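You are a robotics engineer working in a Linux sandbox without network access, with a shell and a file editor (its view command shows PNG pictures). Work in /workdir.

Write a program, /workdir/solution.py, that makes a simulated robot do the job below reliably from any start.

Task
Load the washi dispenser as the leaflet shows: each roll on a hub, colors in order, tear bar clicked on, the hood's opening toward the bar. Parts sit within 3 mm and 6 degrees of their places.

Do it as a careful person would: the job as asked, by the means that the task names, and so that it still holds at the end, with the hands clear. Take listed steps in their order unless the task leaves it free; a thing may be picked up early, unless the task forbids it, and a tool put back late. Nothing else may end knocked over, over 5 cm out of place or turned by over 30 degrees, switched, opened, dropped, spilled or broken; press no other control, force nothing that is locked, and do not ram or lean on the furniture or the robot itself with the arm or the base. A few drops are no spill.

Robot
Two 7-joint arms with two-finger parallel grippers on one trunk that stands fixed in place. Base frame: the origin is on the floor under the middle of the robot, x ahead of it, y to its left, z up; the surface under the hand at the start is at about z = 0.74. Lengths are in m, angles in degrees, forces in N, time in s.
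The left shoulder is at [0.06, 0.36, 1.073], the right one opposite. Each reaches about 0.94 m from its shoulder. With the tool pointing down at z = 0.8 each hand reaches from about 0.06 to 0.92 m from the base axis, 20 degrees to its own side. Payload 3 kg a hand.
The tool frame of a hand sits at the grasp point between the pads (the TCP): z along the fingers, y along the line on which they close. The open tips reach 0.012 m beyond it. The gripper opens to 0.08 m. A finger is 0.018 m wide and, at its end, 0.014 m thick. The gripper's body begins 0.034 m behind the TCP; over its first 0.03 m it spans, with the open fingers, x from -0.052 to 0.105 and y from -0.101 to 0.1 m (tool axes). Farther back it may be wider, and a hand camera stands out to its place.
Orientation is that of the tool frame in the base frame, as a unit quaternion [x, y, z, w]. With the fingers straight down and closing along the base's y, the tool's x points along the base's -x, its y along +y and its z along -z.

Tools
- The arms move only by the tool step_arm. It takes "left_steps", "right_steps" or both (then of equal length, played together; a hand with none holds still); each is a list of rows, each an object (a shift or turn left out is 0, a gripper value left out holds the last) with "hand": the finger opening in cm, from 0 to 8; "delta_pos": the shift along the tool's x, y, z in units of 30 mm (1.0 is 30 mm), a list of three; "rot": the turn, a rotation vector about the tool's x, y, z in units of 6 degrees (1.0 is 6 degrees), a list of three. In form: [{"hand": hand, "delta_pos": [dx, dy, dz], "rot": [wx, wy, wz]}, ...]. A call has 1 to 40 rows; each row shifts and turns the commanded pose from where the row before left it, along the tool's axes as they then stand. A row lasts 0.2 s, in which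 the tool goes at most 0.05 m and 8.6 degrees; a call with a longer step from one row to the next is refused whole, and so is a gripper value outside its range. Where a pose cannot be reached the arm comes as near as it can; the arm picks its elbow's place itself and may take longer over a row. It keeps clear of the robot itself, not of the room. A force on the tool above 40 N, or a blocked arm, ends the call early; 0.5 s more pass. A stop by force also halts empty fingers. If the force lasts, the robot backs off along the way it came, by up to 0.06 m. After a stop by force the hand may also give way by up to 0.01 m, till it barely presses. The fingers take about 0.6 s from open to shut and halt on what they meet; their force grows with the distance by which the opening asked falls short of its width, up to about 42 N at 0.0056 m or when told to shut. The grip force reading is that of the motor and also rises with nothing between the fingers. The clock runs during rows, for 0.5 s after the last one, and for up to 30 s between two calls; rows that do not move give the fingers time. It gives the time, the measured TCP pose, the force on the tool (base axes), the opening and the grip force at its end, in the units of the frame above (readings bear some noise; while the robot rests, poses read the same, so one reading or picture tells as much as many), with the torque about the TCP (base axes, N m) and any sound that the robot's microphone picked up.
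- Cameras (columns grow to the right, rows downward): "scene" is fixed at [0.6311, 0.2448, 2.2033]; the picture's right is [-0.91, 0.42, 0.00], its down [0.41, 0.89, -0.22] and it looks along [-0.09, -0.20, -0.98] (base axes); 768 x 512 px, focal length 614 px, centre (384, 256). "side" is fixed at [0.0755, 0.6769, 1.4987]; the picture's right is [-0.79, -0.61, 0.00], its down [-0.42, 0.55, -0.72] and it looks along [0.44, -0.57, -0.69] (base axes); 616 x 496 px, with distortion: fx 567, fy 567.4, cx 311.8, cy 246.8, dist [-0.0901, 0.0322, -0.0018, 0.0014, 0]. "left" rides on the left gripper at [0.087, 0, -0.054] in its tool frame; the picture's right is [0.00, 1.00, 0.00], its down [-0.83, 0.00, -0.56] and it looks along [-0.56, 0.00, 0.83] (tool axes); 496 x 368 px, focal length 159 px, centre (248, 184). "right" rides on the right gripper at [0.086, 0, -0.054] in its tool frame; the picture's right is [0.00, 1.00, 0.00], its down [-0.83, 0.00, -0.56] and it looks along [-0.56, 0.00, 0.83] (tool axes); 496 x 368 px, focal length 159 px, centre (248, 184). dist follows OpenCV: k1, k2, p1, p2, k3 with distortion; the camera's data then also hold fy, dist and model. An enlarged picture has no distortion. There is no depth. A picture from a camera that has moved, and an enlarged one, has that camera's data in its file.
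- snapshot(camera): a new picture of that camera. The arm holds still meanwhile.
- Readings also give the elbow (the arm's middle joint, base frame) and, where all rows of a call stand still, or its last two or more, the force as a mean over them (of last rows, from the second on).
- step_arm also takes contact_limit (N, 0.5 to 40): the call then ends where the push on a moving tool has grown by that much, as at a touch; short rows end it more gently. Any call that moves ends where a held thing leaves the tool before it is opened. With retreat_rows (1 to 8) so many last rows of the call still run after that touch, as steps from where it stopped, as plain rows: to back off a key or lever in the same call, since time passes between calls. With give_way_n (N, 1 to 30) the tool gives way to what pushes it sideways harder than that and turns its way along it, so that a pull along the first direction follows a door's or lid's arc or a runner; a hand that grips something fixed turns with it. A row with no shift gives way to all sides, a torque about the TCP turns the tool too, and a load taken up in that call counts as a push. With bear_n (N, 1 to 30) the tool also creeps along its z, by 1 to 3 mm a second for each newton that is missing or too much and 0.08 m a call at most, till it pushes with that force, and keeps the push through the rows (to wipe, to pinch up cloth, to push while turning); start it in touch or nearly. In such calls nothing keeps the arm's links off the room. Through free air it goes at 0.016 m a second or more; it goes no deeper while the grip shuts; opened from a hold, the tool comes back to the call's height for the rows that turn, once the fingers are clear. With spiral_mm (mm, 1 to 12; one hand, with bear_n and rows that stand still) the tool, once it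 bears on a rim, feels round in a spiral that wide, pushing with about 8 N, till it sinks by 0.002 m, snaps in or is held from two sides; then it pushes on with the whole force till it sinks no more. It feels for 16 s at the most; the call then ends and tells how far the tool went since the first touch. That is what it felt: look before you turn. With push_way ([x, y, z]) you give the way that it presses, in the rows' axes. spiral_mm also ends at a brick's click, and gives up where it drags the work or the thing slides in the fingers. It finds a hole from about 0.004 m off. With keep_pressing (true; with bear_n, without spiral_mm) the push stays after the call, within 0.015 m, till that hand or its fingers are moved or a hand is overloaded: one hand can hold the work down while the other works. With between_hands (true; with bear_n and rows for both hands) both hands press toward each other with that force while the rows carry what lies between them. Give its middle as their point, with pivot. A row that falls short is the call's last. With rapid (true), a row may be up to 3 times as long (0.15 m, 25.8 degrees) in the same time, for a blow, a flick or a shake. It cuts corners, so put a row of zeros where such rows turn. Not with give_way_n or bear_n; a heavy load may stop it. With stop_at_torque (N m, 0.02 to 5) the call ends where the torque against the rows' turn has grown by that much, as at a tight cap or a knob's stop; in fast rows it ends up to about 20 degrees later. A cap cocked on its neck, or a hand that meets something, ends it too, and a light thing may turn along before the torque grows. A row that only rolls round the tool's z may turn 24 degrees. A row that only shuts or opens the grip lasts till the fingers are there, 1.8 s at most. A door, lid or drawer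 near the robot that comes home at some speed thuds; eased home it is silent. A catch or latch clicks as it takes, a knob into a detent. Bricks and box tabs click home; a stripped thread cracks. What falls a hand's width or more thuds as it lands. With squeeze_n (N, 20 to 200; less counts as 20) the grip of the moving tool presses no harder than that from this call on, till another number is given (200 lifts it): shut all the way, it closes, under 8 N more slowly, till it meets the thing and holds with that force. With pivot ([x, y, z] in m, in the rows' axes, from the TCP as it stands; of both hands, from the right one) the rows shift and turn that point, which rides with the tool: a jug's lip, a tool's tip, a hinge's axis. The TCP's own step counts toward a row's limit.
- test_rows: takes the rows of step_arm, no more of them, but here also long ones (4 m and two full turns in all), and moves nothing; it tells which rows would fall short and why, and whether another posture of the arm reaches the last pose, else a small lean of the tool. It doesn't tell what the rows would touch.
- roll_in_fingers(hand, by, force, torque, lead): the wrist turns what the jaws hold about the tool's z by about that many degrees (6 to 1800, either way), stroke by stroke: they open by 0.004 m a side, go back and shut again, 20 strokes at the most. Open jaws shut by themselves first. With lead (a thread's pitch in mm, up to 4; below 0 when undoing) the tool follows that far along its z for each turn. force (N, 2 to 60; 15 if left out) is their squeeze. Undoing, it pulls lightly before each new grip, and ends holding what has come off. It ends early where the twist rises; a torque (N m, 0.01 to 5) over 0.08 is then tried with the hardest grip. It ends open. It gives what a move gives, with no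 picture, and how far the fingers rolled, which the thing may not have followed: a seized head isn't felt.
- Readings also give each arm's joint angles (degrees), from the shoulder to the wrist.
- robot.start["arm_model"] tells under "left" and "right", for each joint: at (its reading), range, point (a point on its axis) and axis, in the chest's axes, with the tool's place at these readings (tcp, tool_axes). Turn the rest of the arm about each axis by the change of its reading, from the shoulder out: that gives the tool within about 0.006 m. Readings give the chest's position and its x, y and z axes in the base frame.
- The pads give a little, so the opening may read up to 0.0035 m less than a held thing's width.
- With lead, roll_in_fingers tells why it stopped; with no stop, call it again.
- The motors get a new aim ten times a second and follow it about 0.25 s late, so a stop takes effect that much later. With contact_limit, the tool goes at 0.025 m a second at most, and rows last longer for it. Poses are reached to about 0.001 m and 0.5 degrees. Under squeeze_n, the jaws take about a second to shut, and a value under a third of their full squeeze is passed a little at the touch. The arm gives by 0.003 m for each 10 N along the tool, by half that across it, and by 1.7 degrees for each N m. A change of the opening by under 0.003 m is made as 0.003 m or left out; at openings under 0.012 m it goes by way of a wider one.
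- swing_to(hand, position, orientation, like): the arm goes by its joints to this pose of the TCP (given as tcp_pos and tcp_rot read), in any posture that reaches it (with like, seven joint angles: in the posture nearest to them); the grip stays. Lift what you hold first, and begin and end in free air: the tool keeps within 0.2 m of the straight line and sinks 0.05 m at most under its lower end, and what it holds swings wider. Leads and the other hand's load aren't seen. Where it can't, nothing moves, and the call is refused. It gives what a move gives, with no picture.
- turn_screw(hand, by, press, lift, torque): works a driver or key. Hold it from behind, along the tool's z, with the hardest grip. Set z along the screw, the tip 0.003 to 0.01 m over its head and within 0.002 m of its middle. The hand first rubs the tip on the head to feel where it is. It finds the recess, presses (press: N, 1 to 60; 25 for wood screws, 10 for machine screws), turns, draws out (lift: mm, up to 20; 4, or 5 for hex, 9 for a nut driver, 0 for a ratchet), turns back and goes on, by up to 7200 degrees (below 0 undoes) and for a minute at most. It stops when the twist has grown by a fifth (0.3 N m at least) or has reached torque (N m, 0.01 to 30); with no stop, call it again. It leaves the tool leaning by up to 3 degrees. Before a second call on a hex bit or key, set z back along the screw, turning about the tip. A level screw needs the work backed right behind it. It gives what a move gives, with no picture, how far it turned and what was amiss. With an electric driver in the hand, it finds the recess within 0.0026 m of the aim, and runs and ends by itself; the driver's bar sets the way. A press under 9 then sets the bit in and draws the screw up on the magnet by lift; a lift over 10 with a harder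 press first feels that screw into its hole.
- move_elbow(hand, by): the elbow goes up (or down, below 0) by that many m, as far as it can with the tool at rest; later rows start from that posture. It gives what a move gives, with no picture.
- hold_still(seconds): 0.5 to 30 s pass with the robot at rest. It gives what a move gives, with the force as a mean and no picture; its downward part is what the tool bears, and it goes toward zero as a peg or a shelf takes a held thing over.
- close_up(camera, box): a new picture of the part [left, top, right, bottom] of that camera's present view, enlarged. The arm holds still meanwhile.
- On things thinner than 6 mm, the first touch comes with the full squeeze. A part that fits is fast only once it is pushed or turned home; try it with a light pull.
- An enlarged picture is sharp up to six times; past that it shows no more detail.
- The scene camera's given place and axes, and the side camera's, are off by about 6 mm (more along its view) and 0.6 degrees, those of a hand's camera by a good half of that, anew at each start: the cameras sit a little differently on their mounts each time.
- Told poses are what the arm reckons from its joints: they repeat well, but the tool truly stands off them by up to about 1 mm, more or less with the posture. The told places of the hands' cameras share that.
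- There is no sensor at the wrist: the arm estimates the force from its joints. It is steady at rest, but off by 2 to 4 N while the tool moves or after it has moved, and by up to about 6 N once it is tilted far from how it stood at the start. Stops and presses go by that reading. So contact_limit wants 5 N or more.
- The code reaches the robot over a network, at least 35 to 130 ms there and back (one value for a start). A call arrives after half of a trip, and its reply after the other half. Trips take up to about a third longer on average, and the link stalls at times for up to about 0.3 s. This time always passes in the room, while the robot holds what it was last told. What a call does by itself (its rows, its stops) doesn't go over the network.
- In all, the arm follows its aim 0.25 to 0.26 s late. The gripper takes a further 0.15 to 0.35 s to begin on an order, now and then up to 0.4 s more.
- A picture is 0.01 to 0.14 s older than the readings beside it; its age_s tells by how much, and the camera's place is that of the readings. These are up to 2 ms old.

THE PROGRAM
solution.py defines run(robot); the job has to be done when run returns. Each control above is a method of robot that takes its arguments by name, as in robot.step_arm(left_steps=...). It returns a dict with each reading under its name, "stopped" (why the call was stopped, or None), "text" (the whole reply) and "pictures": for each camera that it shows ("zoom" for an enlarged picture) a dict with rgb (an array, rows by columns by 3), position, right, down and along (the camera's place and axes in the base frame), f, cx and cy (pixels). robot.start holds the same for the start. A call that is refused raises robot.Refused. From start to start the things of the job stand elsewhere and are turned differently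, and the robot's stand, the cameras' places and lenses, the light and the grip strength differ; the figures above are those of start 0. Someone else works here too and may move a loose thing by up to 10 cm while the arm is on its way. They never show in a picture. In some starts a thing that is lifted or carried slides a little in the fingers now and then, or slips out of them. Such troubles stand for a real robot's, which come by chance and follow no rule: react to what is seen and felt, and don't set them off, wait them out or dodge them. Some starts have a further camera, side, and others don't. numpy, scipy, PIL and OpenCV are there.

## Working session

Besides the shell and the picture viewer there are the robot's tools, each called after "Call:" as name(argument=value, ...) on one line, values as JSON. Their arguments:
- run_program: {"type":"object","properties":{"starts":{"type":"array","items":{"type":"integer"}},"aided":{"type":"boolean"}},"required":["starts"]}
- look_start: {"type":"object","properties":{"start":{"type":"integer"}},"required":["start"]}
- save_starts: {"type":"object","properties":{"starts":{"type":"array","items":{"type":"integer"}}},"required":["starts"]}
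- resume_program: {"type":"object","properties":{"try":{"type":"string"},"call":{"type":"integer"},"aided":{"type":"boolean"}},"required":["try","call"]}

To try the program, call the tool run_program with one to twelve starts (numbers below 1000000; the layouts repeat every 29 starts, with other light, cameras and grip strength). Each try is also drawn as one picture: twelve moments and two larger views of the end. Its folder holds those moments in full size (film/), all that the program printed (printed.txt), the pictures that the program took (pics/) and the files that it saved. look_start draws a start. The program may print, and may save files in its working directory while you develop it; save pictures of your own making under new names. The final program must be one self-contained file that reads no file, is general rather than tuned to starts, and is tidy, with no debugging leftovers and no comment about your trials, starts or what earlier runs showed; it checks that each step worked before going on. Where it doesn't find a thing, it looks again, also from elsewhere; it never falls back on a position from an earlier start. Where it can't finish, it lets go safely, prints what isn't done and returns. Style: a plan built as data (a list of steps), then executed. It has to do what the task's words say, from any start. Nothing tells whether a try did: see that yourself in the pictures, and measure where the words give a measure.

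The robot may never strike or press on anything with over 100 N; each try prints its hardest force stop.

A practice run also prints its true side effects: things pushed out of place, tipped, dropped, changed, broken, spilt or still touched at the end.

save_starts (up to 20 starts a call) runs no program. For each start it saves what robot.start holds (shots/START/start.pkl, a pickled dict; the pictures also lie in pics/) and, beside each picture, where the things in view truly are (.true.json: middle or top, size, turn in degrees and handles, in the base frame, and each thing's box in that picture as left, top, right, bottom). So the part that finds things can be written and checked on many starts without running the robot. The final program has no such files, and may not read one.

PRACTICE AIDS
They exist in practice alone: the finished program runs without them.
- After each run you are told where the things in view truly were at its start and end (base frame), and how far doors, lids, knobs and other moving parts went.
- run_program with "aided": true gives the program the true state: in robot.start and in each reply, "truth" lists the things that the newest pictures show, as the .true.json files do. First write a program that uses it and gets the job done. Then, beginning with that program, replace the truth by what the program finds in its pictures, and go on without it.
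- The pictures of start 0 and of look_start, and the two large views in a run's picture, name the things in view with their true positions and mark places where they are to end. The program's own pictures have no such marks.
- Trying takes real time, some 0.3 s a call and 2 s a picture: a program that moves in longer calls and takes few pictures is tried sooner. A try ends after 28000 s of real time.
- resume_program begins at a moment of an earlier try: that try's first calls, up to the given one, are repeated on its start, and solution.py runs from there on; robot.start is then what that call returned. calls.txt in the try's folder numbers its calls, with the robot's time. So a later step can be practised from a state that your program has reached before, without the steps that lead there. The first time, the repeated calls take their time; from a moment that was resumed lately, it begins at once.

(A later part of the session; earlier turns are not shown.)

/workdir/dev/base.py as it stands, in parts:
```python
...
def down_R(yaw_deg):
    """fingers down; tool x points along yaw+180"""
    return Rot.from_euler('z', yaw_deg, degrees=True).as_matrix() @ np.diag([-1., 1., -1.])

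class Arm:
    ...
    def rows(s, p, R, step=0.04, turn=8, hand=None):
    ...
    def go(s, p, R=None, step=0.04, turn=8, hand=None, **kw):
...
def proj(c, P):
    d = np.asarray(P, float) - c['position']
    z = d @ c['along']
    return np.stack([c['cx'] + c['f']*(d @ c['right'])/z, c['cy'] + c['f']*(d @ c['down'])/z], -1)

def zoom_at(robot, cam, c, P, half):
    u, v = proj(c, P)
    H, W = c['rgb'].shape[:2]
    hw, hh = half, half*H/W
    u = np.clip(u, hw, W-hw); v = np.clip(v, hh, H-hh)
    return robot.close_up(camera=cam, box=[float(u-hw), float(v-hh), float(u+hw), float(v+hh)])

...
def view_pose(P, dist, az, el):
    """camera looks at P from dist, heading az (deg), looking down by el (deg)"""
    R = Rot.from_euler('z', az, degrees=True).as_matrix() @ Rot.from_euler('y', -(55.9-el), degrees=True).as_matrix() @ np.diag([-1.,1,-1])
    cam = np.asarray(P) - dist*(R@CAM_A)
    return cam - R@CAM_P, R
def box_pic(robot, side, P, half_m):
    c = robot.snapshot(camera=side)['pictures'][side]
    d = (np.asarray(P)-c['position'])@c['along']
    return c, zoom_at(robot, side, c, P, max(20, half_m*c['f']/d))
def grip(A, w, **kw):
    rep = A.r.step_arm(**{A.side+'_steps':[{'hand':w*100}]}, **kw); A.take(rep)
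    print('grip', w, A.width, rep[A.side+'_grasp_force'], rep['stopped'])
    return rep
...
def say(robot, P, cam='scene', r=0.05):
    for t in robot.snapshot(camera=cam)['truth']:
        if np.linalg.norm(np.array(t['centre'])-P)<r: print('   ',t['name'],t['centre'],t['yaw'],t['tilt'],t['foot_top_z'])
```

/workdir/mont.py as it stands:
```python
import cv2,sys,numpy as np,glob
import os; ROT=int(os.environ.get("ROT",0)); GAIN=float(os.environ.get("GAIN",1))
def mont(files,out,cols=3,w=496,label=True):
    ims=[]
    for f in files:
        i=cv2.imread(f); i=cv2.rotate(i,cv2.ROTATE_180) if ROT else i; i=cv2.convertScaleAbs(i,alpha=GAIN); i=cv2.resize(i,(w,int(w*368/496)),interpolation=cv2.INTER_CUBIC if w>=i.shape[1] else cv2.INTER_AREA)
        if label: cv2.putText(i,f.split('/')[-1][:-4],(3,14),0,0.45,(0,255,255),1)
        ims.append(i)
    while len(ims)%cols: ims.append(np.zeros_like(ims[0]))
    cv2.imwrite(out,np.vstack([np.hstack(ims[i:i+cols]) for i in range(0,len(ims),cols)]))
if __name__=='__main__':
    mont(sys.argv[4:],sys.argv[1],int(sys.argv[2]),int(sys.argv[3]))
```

```bash
cd /workdir; P=runs/005_start4/pics; head -30 runs/005_start4/printed.txt | cut -c1-200; ROT=1 GAIN=1.3 python3 mont.py /tmp/a.png 4 440 $P/*_zoom.png
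```

```text
[0.56104914 0.06196969 0.87661825]
[-4.91422131e-05  2.30310509e-04 -1.18246869e-04]
grip 0.0 0.0337 20.0 None
    tape hub [0.555, -0.19, 0.804] 94.0 1 [0.789, 0.819]
    wide washi roll [0.471, -0.094, 0.757] -37.0 0 [0.749, 0.765]
    tape hub [0.47, -0.094, 0.794] 94.0 1 [0.779, 0.809]
STOP stopped in row 7 (right hand): the force on the tool changed by as much as was asked; the commanded pose now lies on the row's line, as far along as the tool got
time_s: 16.2
left_tcp_pos: [0.5608, 0.0618, 0.8767]
left_tcp_rot: [0.823, 0.475, -0.269, 0.155]
left_ft_force: [1.1, -1.5, -0.3]
left_torque: [-0.1, 0.16, -0.14]
left_width: 0.08
left_grasp_force: 0.0
left_joint angles: [9.8, 26.4, 13.6, 115.4, 39.4, 51.6, -126.2]
left_elbow: [0.2658, 0.305, 1.32]
right_tcp_pos: [0.4714, -0.0944, 0.7799]
right_tcp_rot: [-0.001, 1.0, 0.0, 0.0]
right_ft_force: [0.3, 0.2, 0.5]
right_torque: [-0.04, 0.09, 0.0]
right_width: 0.0337
right_grasp_force: 19.4
right_joint angles: [23.0, 24.6, 8.2, 137.7, -10.9, 18.2, 40.6]
right_elbow: [0.245, -0.2687, 1.3259]
right joints allow a turn about the tool's z of: [130.0, -290.0]
chest position: [-0.0001, -0.0, 1.0729]
chest axes: [[1.0, 0.0, 0.0], [0.0, 1.0, 0.0], [0.0, 0.0, 1.0]]
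stopped in row 7 (right hand): the force on the tool changed by as much as was asked; the commanded pose now lies on the row's line, as far along as the tool got
    wide washi roll [0.47, -0.095, 0.757] -37.0 0 [0.749, 0.765]
    tape hub [0.471, -0.095, 0.764] 94.0 1 [0.749, 0.778]
```

View /tmp/a.png

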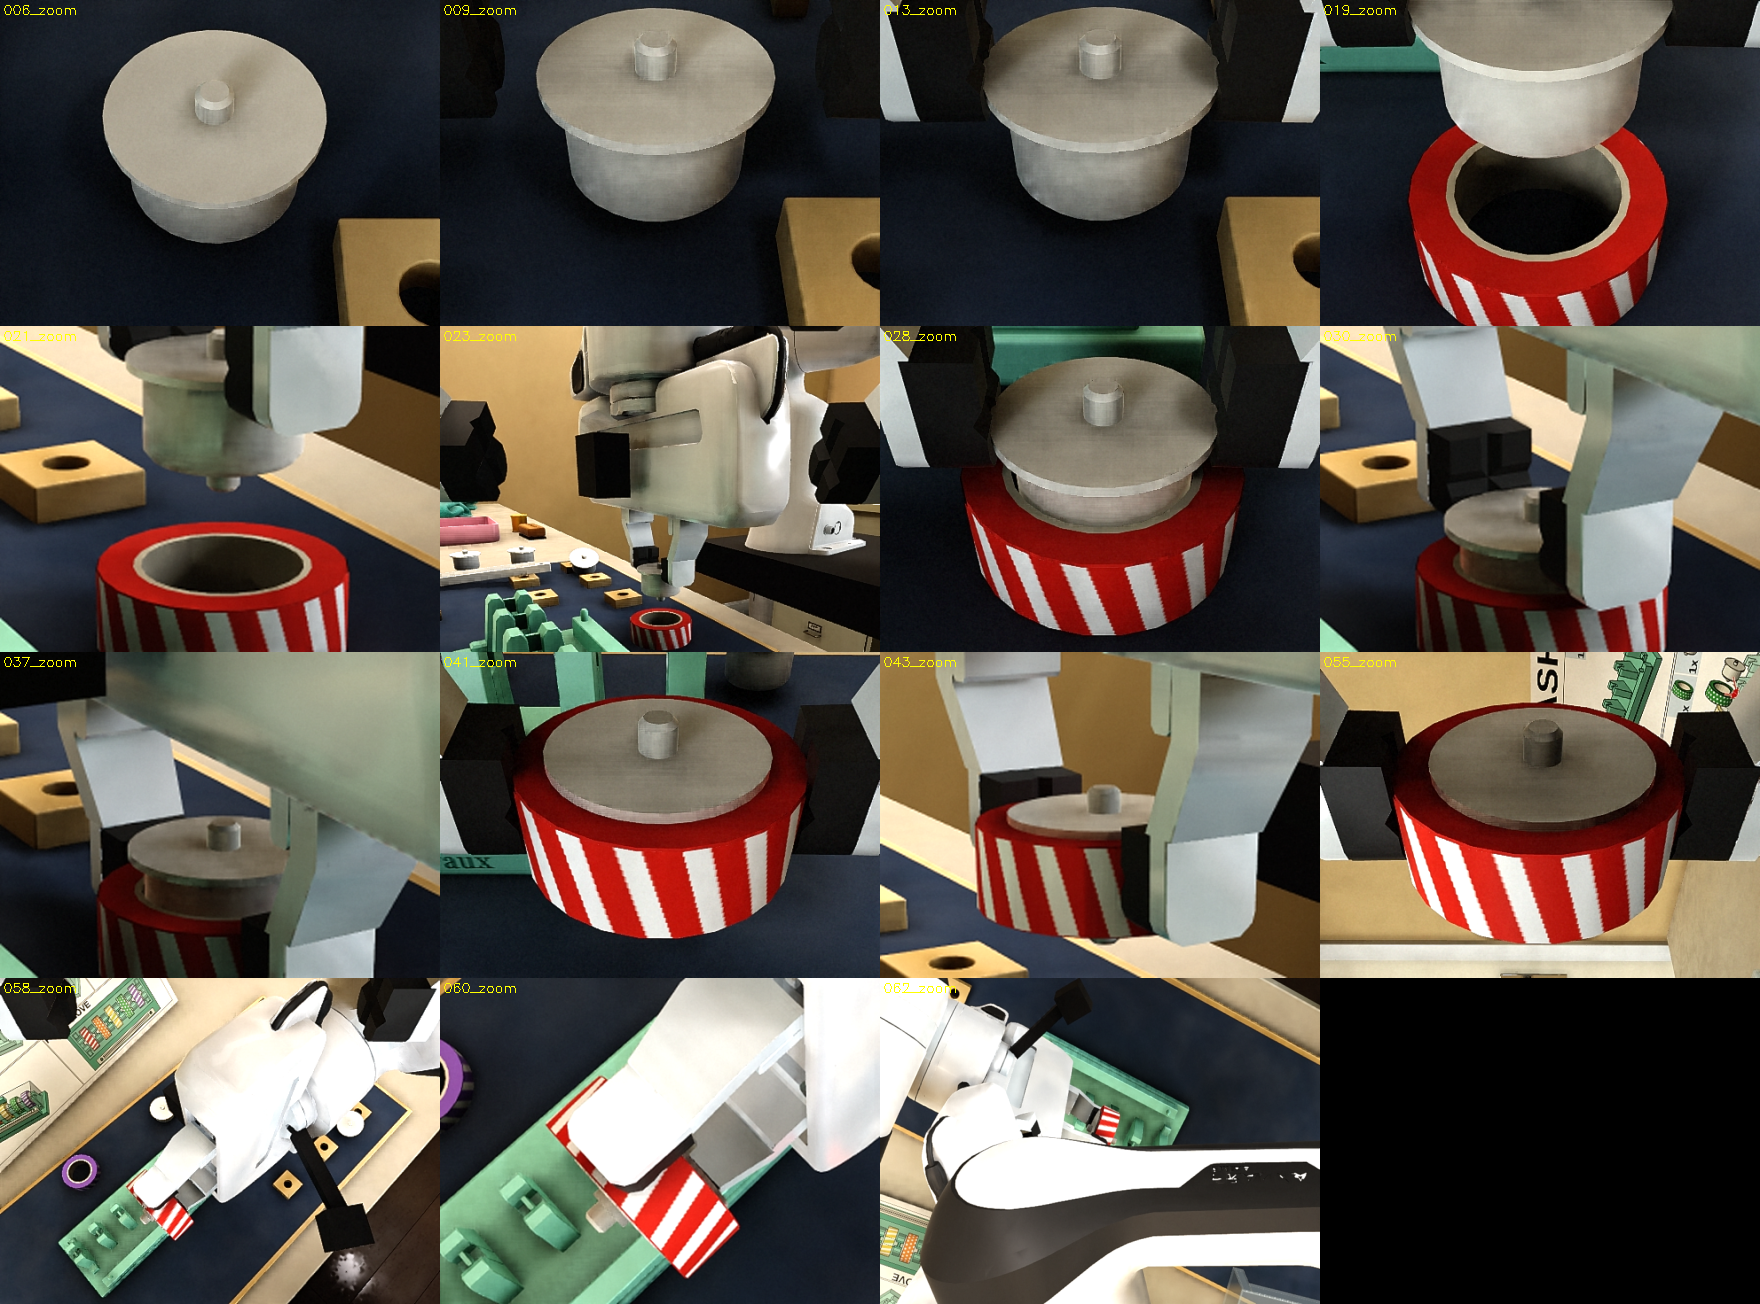

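```bash
cd /workdir; cat runs/005_start4/calls.txt | sed -n 30,50p; cat dev/base.py > solution.py; cat >> solution.py <<'E'

def run(robot):
    L, G = Arm(robot,'left'), Arm(robot,'right')
    L.go([0.55,0.3,1.0],down_R(0))
    G.go([0.5,-0.05,0.98])
    RG = Rot.from_euler('x', 45, degrees=True).as_matrix()@down_R(0)
    G.go([0.5,0,0.98],RG)
    c = G.p + RG[:,2]*0.0065
    RT = Rot.from_euler('x', -45, degrees=True).as_matrix()@down_R(-90)
    print(RT)
    tcp = c - RT[:,2]*0.003
    L.go([0.5,0.2,1.1],down_R(-90))
    L.go(tcp - RT[:,2]*0.1, RT)
    print(L.rep['text'])
    box_pic(robot,'left',c,0.06)
    box_pic(robot,'right',c,0.1)
    print(robot.test_rows(left_steps=L.rows(tcp,RT,step=0.01))['text'])
    for d in (0.05,0.03,0.02,0.01,0.005,0):
        rep=L.go(tcp - RT[:,2]*d, RT, step=0.01, contact_limit=8)
        print(d, (L.mp-tcp)@RT, L.force, rep['right_ft_force'], rep['text'].split('chest axes')[1][60:])
    box_pic(robot,'left',c,0.06)
    box_pic(robot,'right',c,0.1)
    box_pic(robot,'scene',c,0.2)
    box_pic(robot,'side',c,0.2)
    grip(L,0,squeeze_n=20)
    say(robot,c,'left')
    grip(G,0.06)
    say(robot,c,'left')
    rep=G.go(G.p-RG[:,2]*0.08,step=0.01,contact_limit=8)
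    print(rep['text'])
    say(robot,c,'left')
    box_pic(robot,'left',c,0.04)
    box_pic(robot,'right',c,0.1)
E
```

```text
30 18.8 s step_arm
31 21.3 s step_arm
32 21.3 s snapshot
33 21.4 s close_up
34 22.4 s step_arm
35 22.5 s snapshot
36 22.5 s snapshot
37 22.6 s close_up
38 22.7 s snapshot
39 22.7 s close_up
40 26.5 s step_arm
41 28.2 s step_arm
42 29.9 s step_arm
43 30.0 s snapshot
44 31.6 s step_arm
45 31.7 s snapshot
46 32.6 s step_arm
47 32.7 s snapshot
48 32.8 s snapshot
49 32.8 s close_up
50 35.6 s step_arm
```

Call:
resume_program(try="005_start4", call=35, aided=true)

```text
start 4: the program ran to its end; ended at 54 s after 34 calls; force stops 0; side effects: none; picture: runs/006_start4/film.png
truly, at the start (base frame, m): dispenser base middle [0.568, -0.021, 0.773], turned -90.0 degrees; tape hub middle [0.654, -0.138, 0.763], turned 179.0 degrees; wide washi roll middle [0.471, -0.094, 0.757], turned -37.0 degrees; tape hub middle [0.515, -0.381, 0.763], turned 6.0 degrees; wide washi roll middle [0.393, 0.294, 0.754], turned 172.0 degrees; tape hub middle [0.455, -0.311, 0.763], turned -23.0 degrees; wide washi roll middle [0.566, 0.297, 0.757], turned -59.0 degrees; tape hub middle [0.555, -0.189, 0.763], turned 94.0 degrees; wide washi roll middle [0.472, 0.349, 0.757], turned 82.0 degrees; tape hub middle [0.581, -0.386, 0.763], turned 16.0 degrees; wide washi roll middle [0.666, 0.0, 0.757], turned -144.0 degrees; dispenser hood middle [0.678, 0.312, 0.784], turned -79.0 degrees; tear bar middle [0.579, -0.32, 0.762], turned -14.0 degrees; dispenser board middle [0.556, -0.021, 0.749], turned -90.0 degrees; dispenser leaflet middle [0.867, -0.073, 0.873], turned -83.0 degrees; burnisher middle [0.435, -0.69, 0.752], turned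 -86.0 degrees
truly, at the end (base frame, m): dispenser base middle [0.568, -0.021, 0.773], turned -90.0 degrees; tape hub middle [0.654, -0.138, 0.763], turned 179.0 degrees; wide washi roll middle [0.189, 0.067, 0.068], turned -11.0 degrees; tape hub middle [0.515, -0.381, 0.763], turned 6.0 degrees; wide washi roll middle [0.393, 0.294, 0.754], turned 172.0 degrees; tape hub middle [0.455, -0.311, 0.763], turned -23.0 degrees; wide washi roll middle [0.566, 0.297, 0.757], turned -59.0 degrees; tape hub middle [0.19, 0.072, 0.068], turned -11.0 degrees; wide washi roll middle [0.472, 0.349, 0.757], turned 82.0 degrees; tape hub middle [0.581, -0.386, 0.763], turned 16.0 degrees; wide washi roll middle [0.666, 0.0, 0.757], turned -144.0 degrees; dispenser hood middle [0.678, 0.312, 0.784], turned -79.0 degrees; tear bar middle [0.579, -0.32, 0.762], turned -14.0 degrees; dispenser board middle [0.556, -0.021, 0.749], turned -90.0 degrees; dispenser leaflet middle [0.867, -0.073, 0.873], turned -83.0 degrees
 1.0]]
stopped in row 2 (left hand): the force on the tool changed by as much as was asked (hand on the other arm); the commanded pose now lies on the row's line, as far along as the tool got
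STOP stopped in row 2 (left hand): the force on the tool changed by as much as was asked (hand on the other arm); the commanded pose now lies on the row's line, as far along as the tool got
0.01 [ 0.00071249  0.0007     -0.04112346] [ 0.9 -2.1  0.8] [0.5, -1.0, 0.1] 
stopped in row 2 (left hand): the force on the tool changed by as much as was asked (hand on the other arm); the commanded pose now lies on the row's line, as far along as the tool got
STOP stopped in row 2 (left hand): the force on the tool changed by as much as was asked (hand on the other arm); the commanded pose now lies on the row's line, as far along as the tool got
0.005 [ 0.00057107  0.0005     -0.03787077] [ 1.3 -0.9 -0.7] [1.4, -1.0, 0.0] 
stopped in row 2 (left hand): the force on the tool changed by as much as was asked (hand on the other arm); the commanded pose now lies on the row's line, as far along as the tool got
STOP stopped in row 2 (left hand): the force on the tool changed by as much as was asked (hand on the other arm); the commanded pose now lies on the row's line, as far along as the tool got
0 [ 0.0001468   0.0007     -0.03546661] [ 1.8 -1.   0.7] [1.3, -1.2, -0.9] d in row 2 (left hand): the force on the tool changed by as much as was asked (hand on the other arm); the commanded pose now lies on the row's line, as far along as the tool got
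grip 0 0.0008 0.1 None
    wide washi roll [0.501, -0.005, 0.964] -28.0 47 [0.935, 0.993]
    tape hub [0.501, -0.005, 0.964] 95.0 47 [0.94, 0.987]
grip 0.06 0.0596 0.1 None
time_s: 53.5
left_tcp_pos: [0.4999, 0.0324, 1.0024]
left_tcp_rot: [0.654, 0.654, -0.269, 0.27]
left_ft_force: [1.3, -2.4, -0.5]
left_torque: [0.01, 0.06, 0.1]
left_width: 0.0008
left_grasp_force: 0.0
left_joint angles: [34.4, 0.5, -4.6, 134.9, 67.9, 41.4, -112.6]
left_elbow: [0.134, 0.3179, 1.3881]
right_tcp_pos: [0.5012, -0.0678, 1.0243]
right_tcp_rot: [0.005, 0.919, 0.395, -0.002]
right_ft_force: [0.7, -0.6, -1.4]
right_torque: [-0.03, 0.11, 0.1]
right_width: 0.0601
right_grasp_force: 0.2
right_joint angles: [9.7, -4.2, 14.7, 137.1, 66.8, 47.1, -23.1]
right_elbow: [0.1121, -0.3299, 1.3939]
right joints allow a turn about the tool's z of: [140.0, -180.0]
chest position: [0.0, -0.0, 1.0729]
chest axes: [[1.0, 0.0, -0.0001], [0.0, 1.0, 0.0], [0.0001, 0.0, 1.0]]
heard: thud
```

```bash
cd /workdir; P=runs/006_start4/pics; cut -c1-250 runs/006_start4/printed.txt | head -48; ROT=1 GAIN=1.3 python3 mont.py /tmp/a.png 3 560 $(ls $P/*_zoom.png | tail -8 | head -6)
```

```text
[[-2.22044605e-16  1.00000000e+00  0.00000000e+00]
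 [ 7.07106781e-01  1.57009246e-16 -7.07106781e-01]
 [-7.07106781e-01 -1.57009246e-16 -7.07106781e-01]]
time_s: 34.6
left_tcp_pos: [0.5004, 0.0781, 1.0473]
left_tcp_rot: [0.653, 0.653, -0.269, 0.272]
left_ft_force: [1.0, -2.0, 0.3]
left_torque: [-0.06, 0.1, -0.04]
left_width: 0.08
left_grasp_force: 0.1
left_joint angles: [32.0, -7.4, -8.1, 137.4, 60.2, 46.7, -108.4]
left_elbow: [0.1, 0.3489, 1.397]
right_tcp_pos: [0.5002, -0.0003, 0.9794]
right_tcp_rot: [0.0, 0.924, 0.381, 0.0]
right_ft_force: [0.7, -0.5, -0.4]
right_torque: [-0.22, 0.18, 0.15]
right_width: 0.0451
right_grasp_force: 20.5
right_joint angles: [14.8, 5.8, 19.2, 132.2, 70.4, 36.5, -23.7]
right_elbow: [0.1589, -0.3062, 1.3789]
left joints allow a turn about the tool's z of: [100.0, -220.0]
chest position: [-0.0001, -0.0, 1.0729]
chest axes: [[1.0, 0.0, 0.0], [0.0, 1.0, 0.0], [0.0, 0.0, 1.0]]
every row is in reach
0.05 [ 2.88225099e-04  6.39988283e-20 -5.05986940e-02] [ 2.3 -0.5  1.9] [0.7, -2.3, -0.6] 
STOP stopped in row 2 (left hand): the force on the tool changed by as much as was asked (hand on the other arm); the commanded pose now lies on the row's line, as far along as the tool got
0.03 [ 0.00021751  0.0006     -0.04685103] [ 0.8 -0.7  1. ] [0.3, -1.7, -0.2] , 1.0]]
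stopped in row 2 (left hand): the force on the tool changed by as much as was asked (hand on the other arm); the commanded pose now lies on the row's line, as far along as the tool got
STOP stopped in row 2 (left hand): the force on the tool changed by as much as was asked (hand on the other arm); the commanded pose now lies on the row's line, as far along as the tool got
0.02 [ 0.00050036  0.0011     -0.04303265] [ 1.3 -0.5  1.2] [0.6, -1.9, -1.4] , 1.0]]
stopped in row 2 (left hand): the force on the tool changed by as much as was asked (hand on the other arm); the commanded pose now lies on the row's line, as far along as the tool got
STOP stopped in row 2 (left hand): the force on the tool changed by as much as was asked (hand on the other arm); the commanded pose now lies on the row's line, as far along as the tool got
0.01 [ 0.00071249  0.0007     -0.04112346] [ 0.9 -2.1  0.8] [0.5, -1.0, 0.1] 
stopped in row 2 (left hand): the force on the tool changed by as much as was asked (hand on the other arm); the commanded pose now lies on the row's line, as far along as the tool got
STOP stopped in row 2 (left hand): the force on the tool changed by as much as was asked (hand on the other arm); the commanded pose now lies on the row's line, as far along as the tool got
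0.005 [ 0.00057107  0.0005     -0.03787077] [ 1.3 -0.9 -0.7] [1.4, -1.0, 0.0] 
stopped in row 2 (left hand): the force on the tool changed by as much as was asked (hand on the other arm); the commanded pose now lies on the row's line, as far along as the tool got
STOP stopped in row 2 (left hand): the force on the tool changed by as much as was asked (hand on the other arm); the commanded pose now lies on the row's line, as far along as the tool got
0 [ 0.0001468   0.0007     -0.03546661] [ 1.8 -1.   0.7] [1.3, -1.2, -0.9] d in row 2 (left hand): the force on the tool changed by as much as was asked (hand on the other arm); the commanded pose now lies on the row's line, as far along as the tool 
grip 0 0.0008 0.1 None
    wide washi roll [0.501, -0.005, 0.964] -28.0 47 [0.935, 0.993]
    tape hub [0.501, -0.005, 0.964] 95.0 47 [0.94, 0.987]
grip 0.06 0.0596 0.1 None
time_s: 53.5
left_tcp_pos: [0.4999, 0.0324, 1.0024]
left_tcp_rot: [0.654, 0.654, -0.269, 0.27]
left_ft_force: [1.3, -2.4, -0.5]
left_torque: [0.01, 0.06, 0.1]
```

View /tmp/a.png

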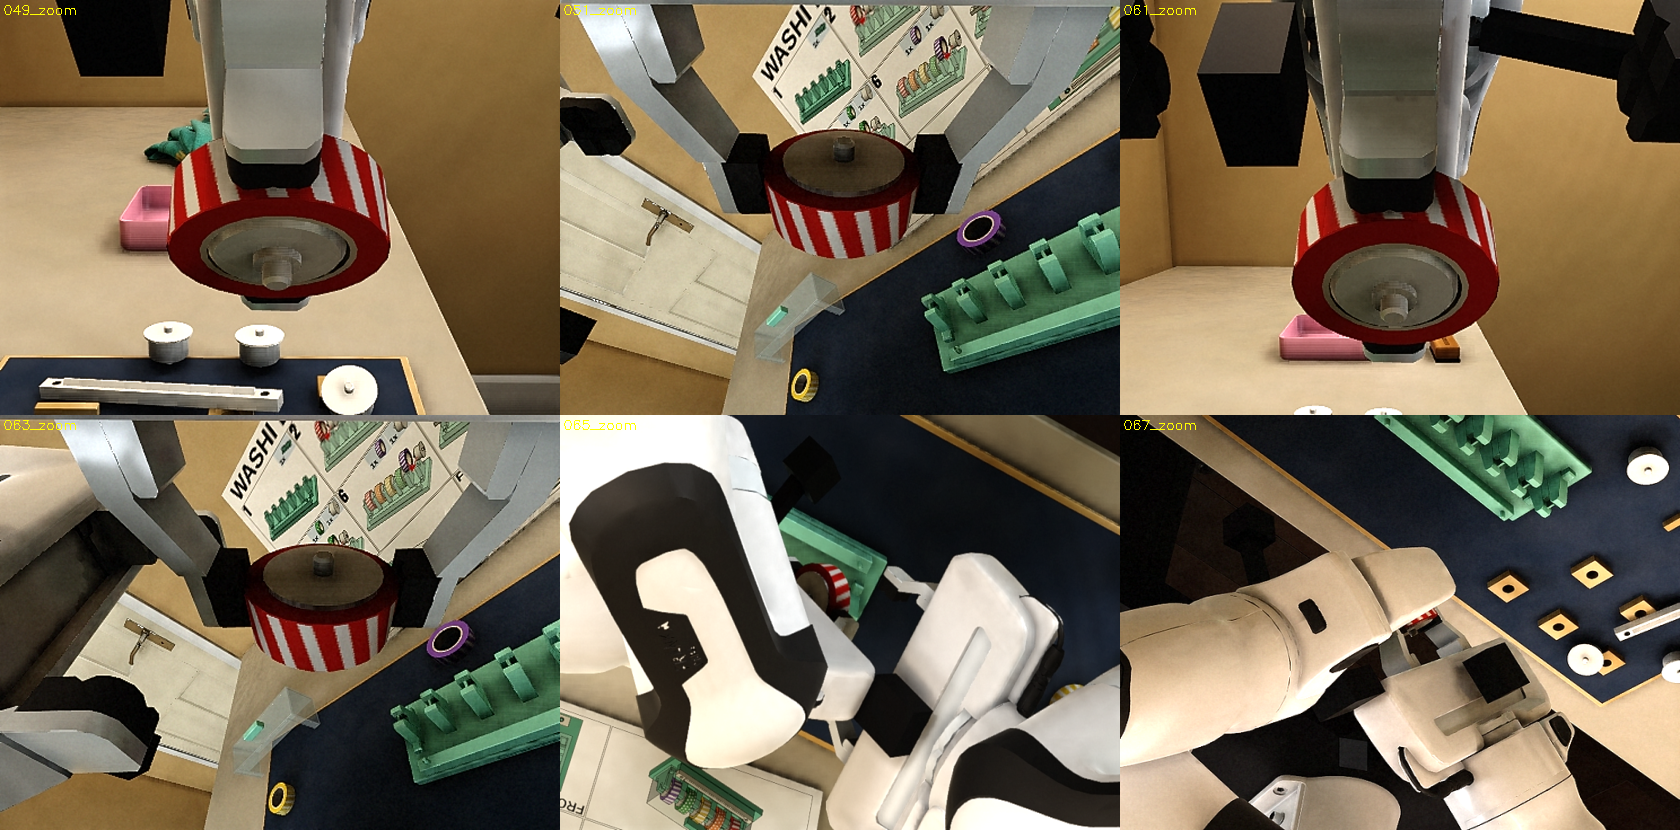

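```bash
cd /workdir; cat dev/base.py > solution.py; cat >> solution.py <<'E'
import pickle
def run(robot):
    L, G = Arm(robot,'left'), Arm(robot,'right')
    L.go([0.5,0.4,1.1])
    G.go([0.5,-0.05,1.0],hand=0.046)
    P=np.array([0.5,-0.05,1.05])
    p,R = view_pose(P,0.33,-90,3)
    L.go(p,R); print(L.mp-p)
    log=[]
    for yaw in (0,30,60,90,-30,-60,-90):
        G.go([0.5,-0.05,1.0],down_R(yaw))
        rep=robot.snapshot(camera='left'); c=rep['pictures']['left']
        for Q,h in ((P+[0,0,0.02],80),(G.p+[0,0,0.025],41)):
            z=zoom_at(robot,'left',c,Q,h)['pictures']['zoom']
            log.append((yaw,G.mp,G.mR,z))
    pickle.dump(log,open('hand.pkl','wb'))
E
```

```text
(no output)
```

Call:
run_program(starts=[4])

```text
start 4: the program ran to its end; ended at 23 s after 31 calls; force stops 0; side effects: none; picture: runs/007_start4/film.png
truly, at the start (base frame, m): dispenser base middle [0.568, -0.021, 0.773], turned -90.0 degrees; tape hub middle [0.654, -0.138, 0.763], turned 179.0 degrees; wide washi roll middle [0.471, -0.094, 0.757], turned -37.0 degrees; tape hub middle [0.515, -0.381, 0.763], turned 6.0 degrees; wide washi roll middle [0.393, 0.294, 0.754], turned 172.0 degrees; tape hub middle [0.455, -0.311, 0.763], turned -23.0 degrees; wide washi roll middle [0.566, 0.297, 0.757], turned -59.0 degrees; tape hub middle [0.555, -0.189, 0.763], turned 94.0 degrees; wide washi roll middle [0.472, 0.349, 0.757], turned 82.0 degrees; tape hub middle [0.581, -0.386, 0.763], turned 16.0 degrees; wide washi roll middle [0.666, 0.0, 0.757], turned -144.0 degrees; dispenser hood middle [0.678, 0.312, 0.784], turned -79.0 degrees; tear bar middle [0.579, -0.32, 0.762], turned -14.0 degrees; dispenser board middle [0.556, -0.021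, 0.749], turned -90.0 degrees; dispenser leaflet middle [0.867, -0.073, 0.873], turned -83.0 degrees; burnisher middle [0.435, -0.69, 0.752], turned -86.0 degrees
truly, at the end (base frame, m): dispenser base middle [0.568, -0.021, 0.773], turned -90.0 degrees; tape hub middle [0.654, -0.138, 0.763], turned 179.0 degrees; wide washi roll middle [0.471, -0.094, 0.757], turned -37.0 degrees; tape hub middle [0.515, -0.381, 0.763], turned 6.0 degrees; wide washi roll middle [0.393, 0.294, 0.754], turned 172.0 degrees; tape hub middle [0.455, -0.311, 0.763], turned -23.0 degrees; wide washi roll middle [0.566, 0.297, 0.757], turned -59.0 degrees; tape hub middle [0.555, -0.189, 0.763], turned 94.0 degrees; wide washi roll middle [0.472, 0.349, 0.757], turned 82.0 degrees; tape hub middle [0.581, -0.386, 0.763], turned 16.0 degrees; wide washi roll middle [0.666, 0.0, 0.757], turned -144.0 degrees; dispenser hood middle [0.678, 0.312, 0.784], turned -79.0 degrees; tear bar middle [0.579, -0.32, 0.762], turned -14.0 degrees; dispenser board middle [0.556, -0.021, 0.749], turned -90.0 degrees; dispenser leaflet middle [0.867, -0.073, 0.873], turned -83.0 degrees
[-0.0003     -0.00063667  0.00125966]
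```

```bash
cd /workdir; ls runs/007_start4; cat > /tmp/h.py <<'E'
import pickle,cv2,numpy as np,sys
sys.path.insert(0,'/workdir/dev')
from base import proj
log=pickle.load(open('/workdir/runs/007_start4/hand.pkl','rb'))
def rect(k,axis,ext,res,off=0):
    yaw,p,R,c=log[k]
    u=np.arange(ext[0],ext[1],res); z=np.arange(ext[2],ext[3],res)
    U,Z=np.meshgrid(u,z)
    P=p+U[...,None]*R[:,axis]+Z[...,None]*R[:,2]+off*R[:,1-axis]
    uv=proj(c,P).astype(np.float32)-0.5
    im=cv2.remap(c['rgb'][...,::-1].copy(),uv[...,0],uv[...,1],cv2.INTER_CUBIC)
    im=(255*(im/255)**0.6).astype(np.uint8)
    for v in np.arange(-0.2,0.2,0.02):
        x=int(round((v-ext[0])/res)); y=int(round((v-ext[2])/res))
        ov=im.copy(); cv2.line(ov,(x,0),(x,2000),(255,255,0),1); cv2.line(ov,(0,y),(2000,y),(255,255,0),1); im=cv2.addWeighted(im,.7,ov,.3,0)
        cv2.putText(im,f'{v*1000:.0f}',(x,12),0,.4,(0,0,255)); cv2.putText(im,f'{v*1000:.0f}',(0,y),0,.4,(0,0,255))
    return im
e=(-0.125,0.125,-0.19,0.03)
a=np.hstack([rect(0,0,e,0.0003),rect(6,1,e,0.0003,0)])
b=np.hstack([rect(1,0,e,0.0003),rect(12,1,e,0.0003,0)])
cv2.imwrite('/tmp/a.png',np.vstack([a,b]))
E
python3 /tmp/h.py
```

```text
calls.txt
film
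film.png
hand.pkl
pics
printed.txt
solution.py
```

View /tmp/a.png

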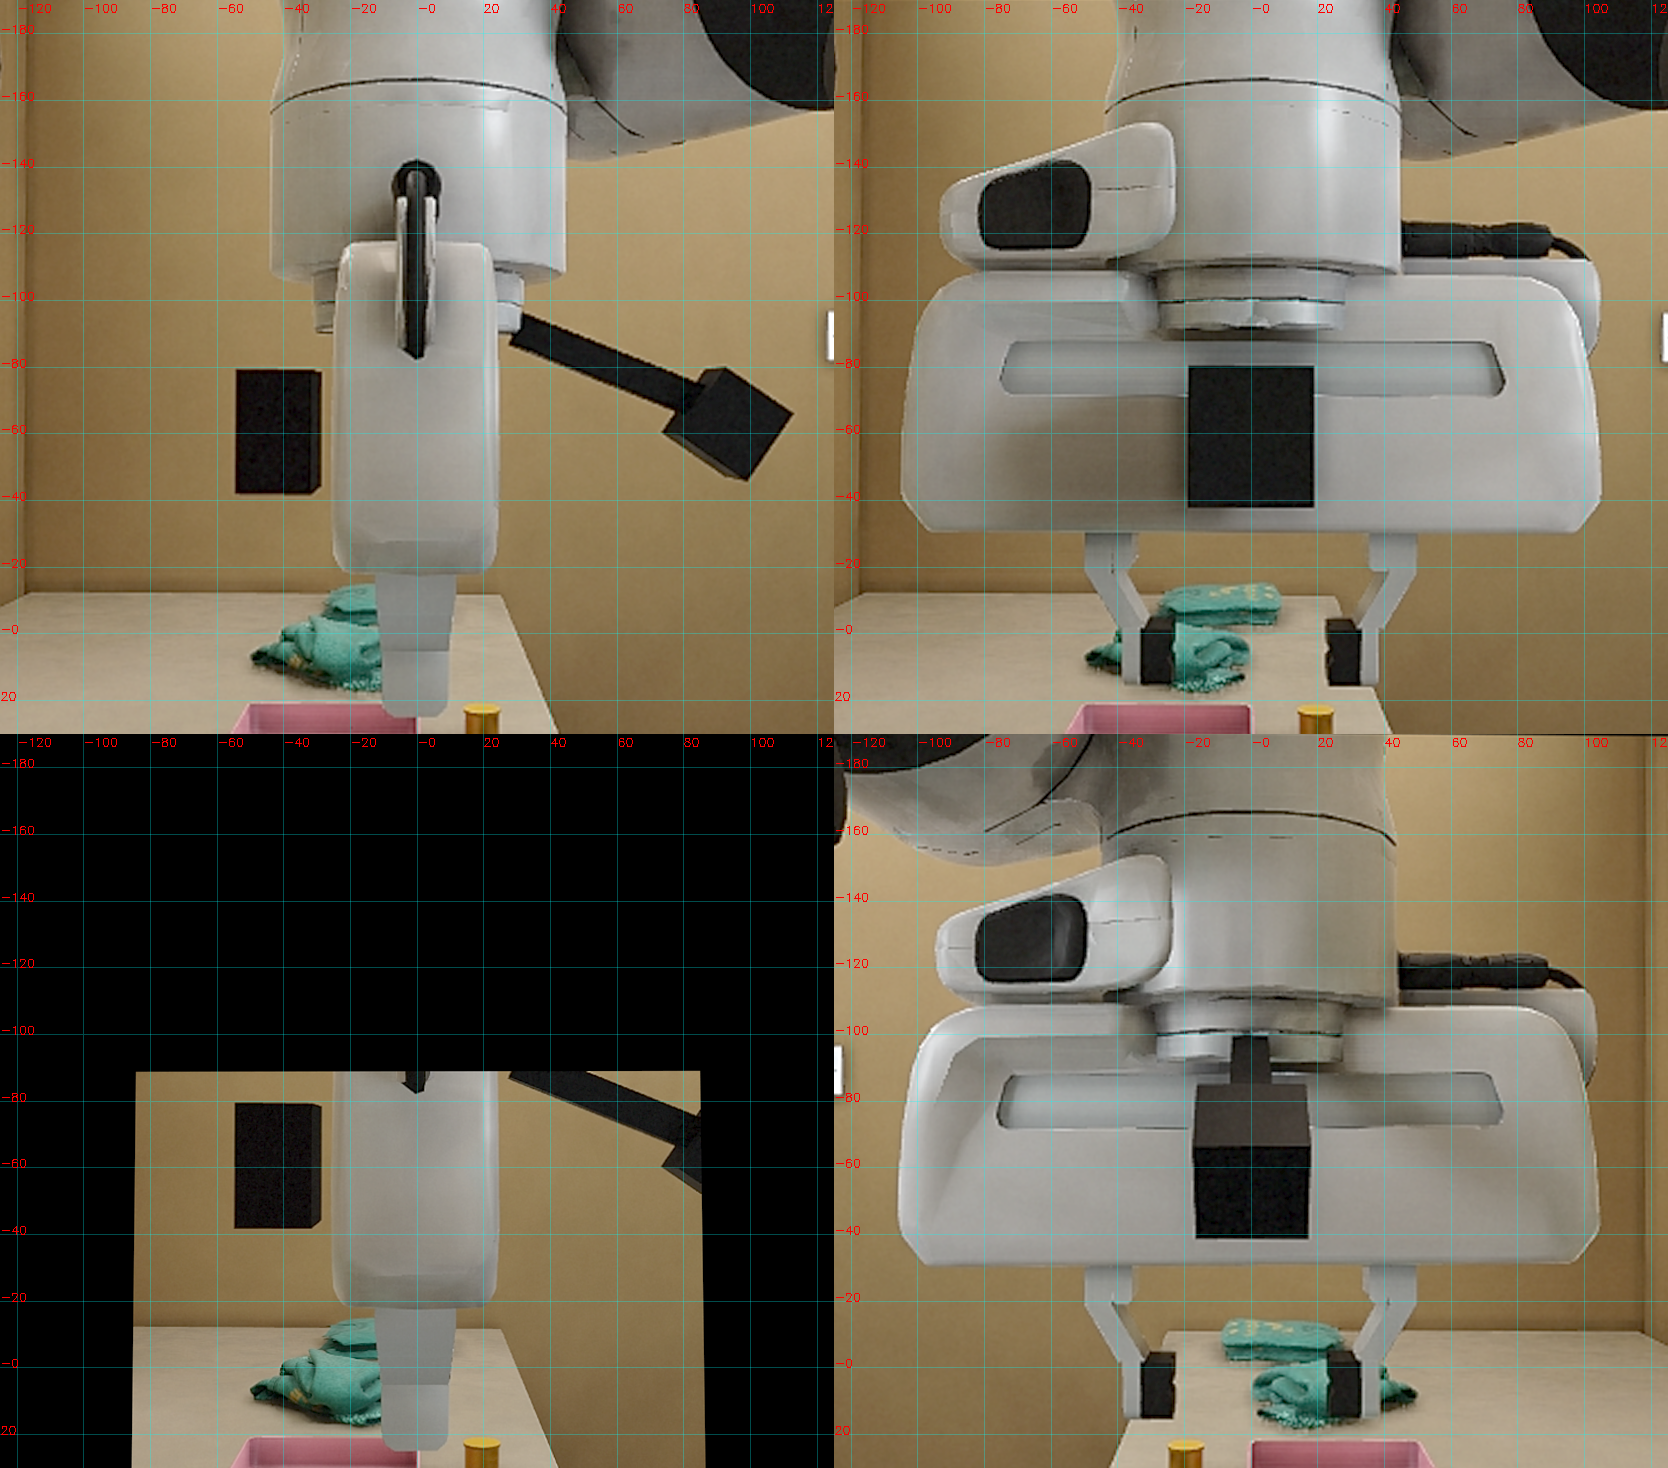

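```bash
cd /workdir; cat dev/base.py > solution.py; cat >> solution.py <<'E'

def run(robot):
    L, G = Arm(robot,'left'), Arm(robot,'right')
    L.go([0.55,0.3,1.0],down_R(0))
    roll=np.array([0.4705,-0.0945,0.757])
    grip(G,0.06)
    G.go([roll[0],roll[1],0.765+0.005],step=0.01)
    grip(G,0,squeeze_n=20)
    G.go([roll[0],roll[1],0.86])
    say(robot,G.p,'right')
    box_pic(robot,'right',G.p,0.04)
    G.go([0.5,-0.05,0.93],down_R(90))
    RG = Rot.from_euler('x', 45, degrees=True).as_matrix()@down_R(90)
    G.go([0.5,0,0.93],RG)
    c = G.p + RG[:,2]*0.013
    RT = Rot.from_euler('x', -45, degrees=True).as_matrix()@down_R(-90)
    tcp = c - RT[:,2]*0.003 + RT[:,0]*0.010
    L.go([0.5,0.2,1.05],down_R(-90),hand=0.062)
    L.go(tcp - RT[:,2]*0.07, RT)
    print(L.rep['text'])
    say(robot,c,'left')
    box_pic(robot,'left',c,0.04)
    rep=L.go(tcp, RT, step=0.01, contact_limit=8)
    print((L.mp-tcp)@RT, L.force, rep['right_ft_force'])
    box_pic(robot,'left',c,0.04)
    box_pic(robot,'right',c,0.04)
    box_pic(robot,'scene',c,0.2)
    box_pic(robot,'side',c,0.2)
    if rep['stopped']: return
    rep=grip(L,0,squeeze_n=20); print(L.force, rep['right_ft_force'])
    say(robot,c,'left')
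    if L.width<0.04: return
    grip(G,0.06)
    say(robot,c,'left')
    rep=G.go(G.p-RG[:,2]*0.08,step=0.02)
    say(robot,c,'left')
    box_pic(robot,'left',c,0.04)
    box_pic(robot,'right',c,0.04)
    G.go([0.5,-0.3,1.0],down_R(30))
    b=np.array([0.568,-0.021,0.749])
    L.go([b[0]+0.012,b[1]+0.061+0.01,0.83],down_R(-90))
    say(robot,L.p,'left')
    box_pic(robot,'left',L.p-[0,0,0.02],0.05)
E
```

```text
(no output)
```

Call:
resume_program(try="005_start4", call=33, aided=true)

```text
start 4: the program ran to its end; ended at 54 s after 39 calls; force stops 0; side effects: wd roll red is still touched; picture: runs/008_start4/film.png
truly, at the start (base frame, m): dispenser base middle [0.568, -0.021, 0.773], turned -90.0 degrees; tape hub middle [0.654, -0.138, 0.763], turned 179.0 degrees; wide washi roll middle [0.471, -0.094, 0.757], turned -37.0 degrees; tape hub middle [0.515, -0.381, 0.763], turned 6.0 degrees; wide washi roll middle [0.393, 0.294, 0.754], turned 172.0 degrees; tape hub middle [0.455, -0.311, 0.763], turned -23.0 degrees; wide washi roll middle [0.566, 0.297, 0.757], turned -59.0 degrees; tape hub middle [0.555, -0.189, 0.763], turned 94.0 degrees; wide washi roll middle [0.472, 0.349, 0.757], turned 82.0 degrees; tape hub middle [0.581, -0.386, 0.763], turned 16.0 degrees; wide washi roll middle [0.666, 0.0, 0.757], turned -144.0 degrees; dispenser hood middle [0.678, 0.312, 0.784], turned -79.0 degrees; tear bar middle [0.579, -0.32, 0.762], turned -14.0 degrees; dispenser board middle [0.556, -0.021, 0.749], turned -90.0 degrees; dispenser leaflet middle [0.867, -0.073, 0.873], turned -83.0 degrees; burnisher middle [0.435, -0.69, 0.752], turned -86.0 degrees
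truly, at the end (base frame, m): dispenser base middle [0.568, -0.021, 0.773], turned -90.0 degrees; tape hub middle [0.654, -0.138, 0.763], turned 179.0 degrees; wide washi roll middle [0.581, 0.04, 0.826], turned 0.0 degrees; tape hub middle [0.515, -0.381, 0.763], turned 6.0 degrees; wide washi roll middle [0.393, 0.294, 0.754], turned 172.0 degrees; tape hub middle [0.455, -0.311, 0.763], turned -23.0 degrees; wide washi roll middle [0.566, 0.297, 0.757], turned -59.0 degrees; tape hub middle [0.581, 0.04, 0.825], turned 180.0 degrees; wide washi roll middle [0.472, 0.349, 0.757], turned 82.0 degrees; tape hub middle [0.581, -0.386, 0.763], turned 16.0 degrees; wide washi roll middle [0.666, 0.0, 0.757], turned -144.0 degrees; dispenser hood middle [0.678, 0.312, 0.784], turned -79.0 degrees; tear bar middle [0.579, -0.32, 0.762], turned -14.0 degrees; dispenser board middle [0.556, -0.021, 0.749], turned -90.0 degrees; dispenser leaflet middle [0.867, -0.073, 0.873], turned -83.0 degrees
grip 0.06 0.0601 0.0 None
grip 0 0.0448 21.0 None
    wide washi roll [0.471, -0.096, 0.848] -38.0 0 [0.84, 0.856]
    tape hub [0.47, -0.096, 0.847] 93.0 0 [0.833, 0.862]
time_s: 39.8
left_tcp_pos: [0.5006, 0.0676, 0.9658]
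left_tcp_rot: [0.653, 0.653, -0.271, 0.272]
left_ft_force: [0.2, -1.4, 0.6]
left_torque: [-0.18, 0.01, -0.01]
left_width: 0.062
left_grasp_force: 0.1
left_joint angles: [29.3, 2.5, -3.3, 137.6, 71.5, 42.2, -120.9]
left_elbow: [0.1459, 0.3169, 1.3851]
right_tcp_pos: [0.5008, 0.0002, 0.9293]
right_tcp_rot: [-0.652, 0.655, 0.27, 0.27]
right_ft_force: [0.6, -0.5, -0.5]
right_torque: [0.0, 0.1, 0.19]
right_width: 0.0448
right_grasp_force: 20.0
right_joint angles: [-11.8, 16.7, 47.9, 132.2, 69.2, 26.3, -118.8]
right_elbow: [0.213, -0.329, 1.3599]
left joints allow a turn about the tool's z of: [80.0, -240.0]
chest position: [-0.0002, -0.0, 1.0729]
chest axes: [[1.0, 0.0, 0.0001], [0.0, 1.0, 0.0], [-0.0001, 0.0, 1.0]]
    wide washi roll [0.501, 0.008, 0.92] 41.0 45 [0.892, 0.949]
    tape hub [0.501, 0.008, 0.919] -178.0 45 [0.896, 0.943]
[ 9.70919882e-04  2.15587522e-19 -1.81980515e-04] [ 1.9 -1.7 -0.1] [0.7, -0.4, -0.7]
grip 0 0.0445 20.8 None
[ 2.4 -1.3  1.3] [0.9, -0.8, -0.1]
    wide washi roll [0.501, 0.008, 0.92] 41.0 45 [0.892, 0.949]
    tape hub [0.501, 0.008, 0.919] -178.0 45 [0.896, 0.943]
grip 0.06 0.0598 0.1 None
    wide washi roll [0.501, 0.008, 0.92] 41.0 45 [0.892, 0.949]
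    tape hub [0.501, 0.008, 0.919] -178.0 45 [0.896, 0.943]
    wide washi roll [0.501, 0.008, 0.92] 41.0 45 [0.892, 0.949]
    tape hub [0.501, 0.008, 0.92] -178.0 45 [0.896, 0.943]
    wide washi roll [0.581, 0.04, 0.826] 0.0 90 [0.793, 0.858]
    tape hub [0.581, 0.04, 0.825] 180.0 90 [0.807, 0.844]
```

```bash
cd /workdir; P=runs/008_start4/pics; ROT=1 GAIN=1.3 python3 mont.py /tmp/a.png 3 560 $(ls $P/*_zoom.png | tail -9)
```

```text
(no output)
```

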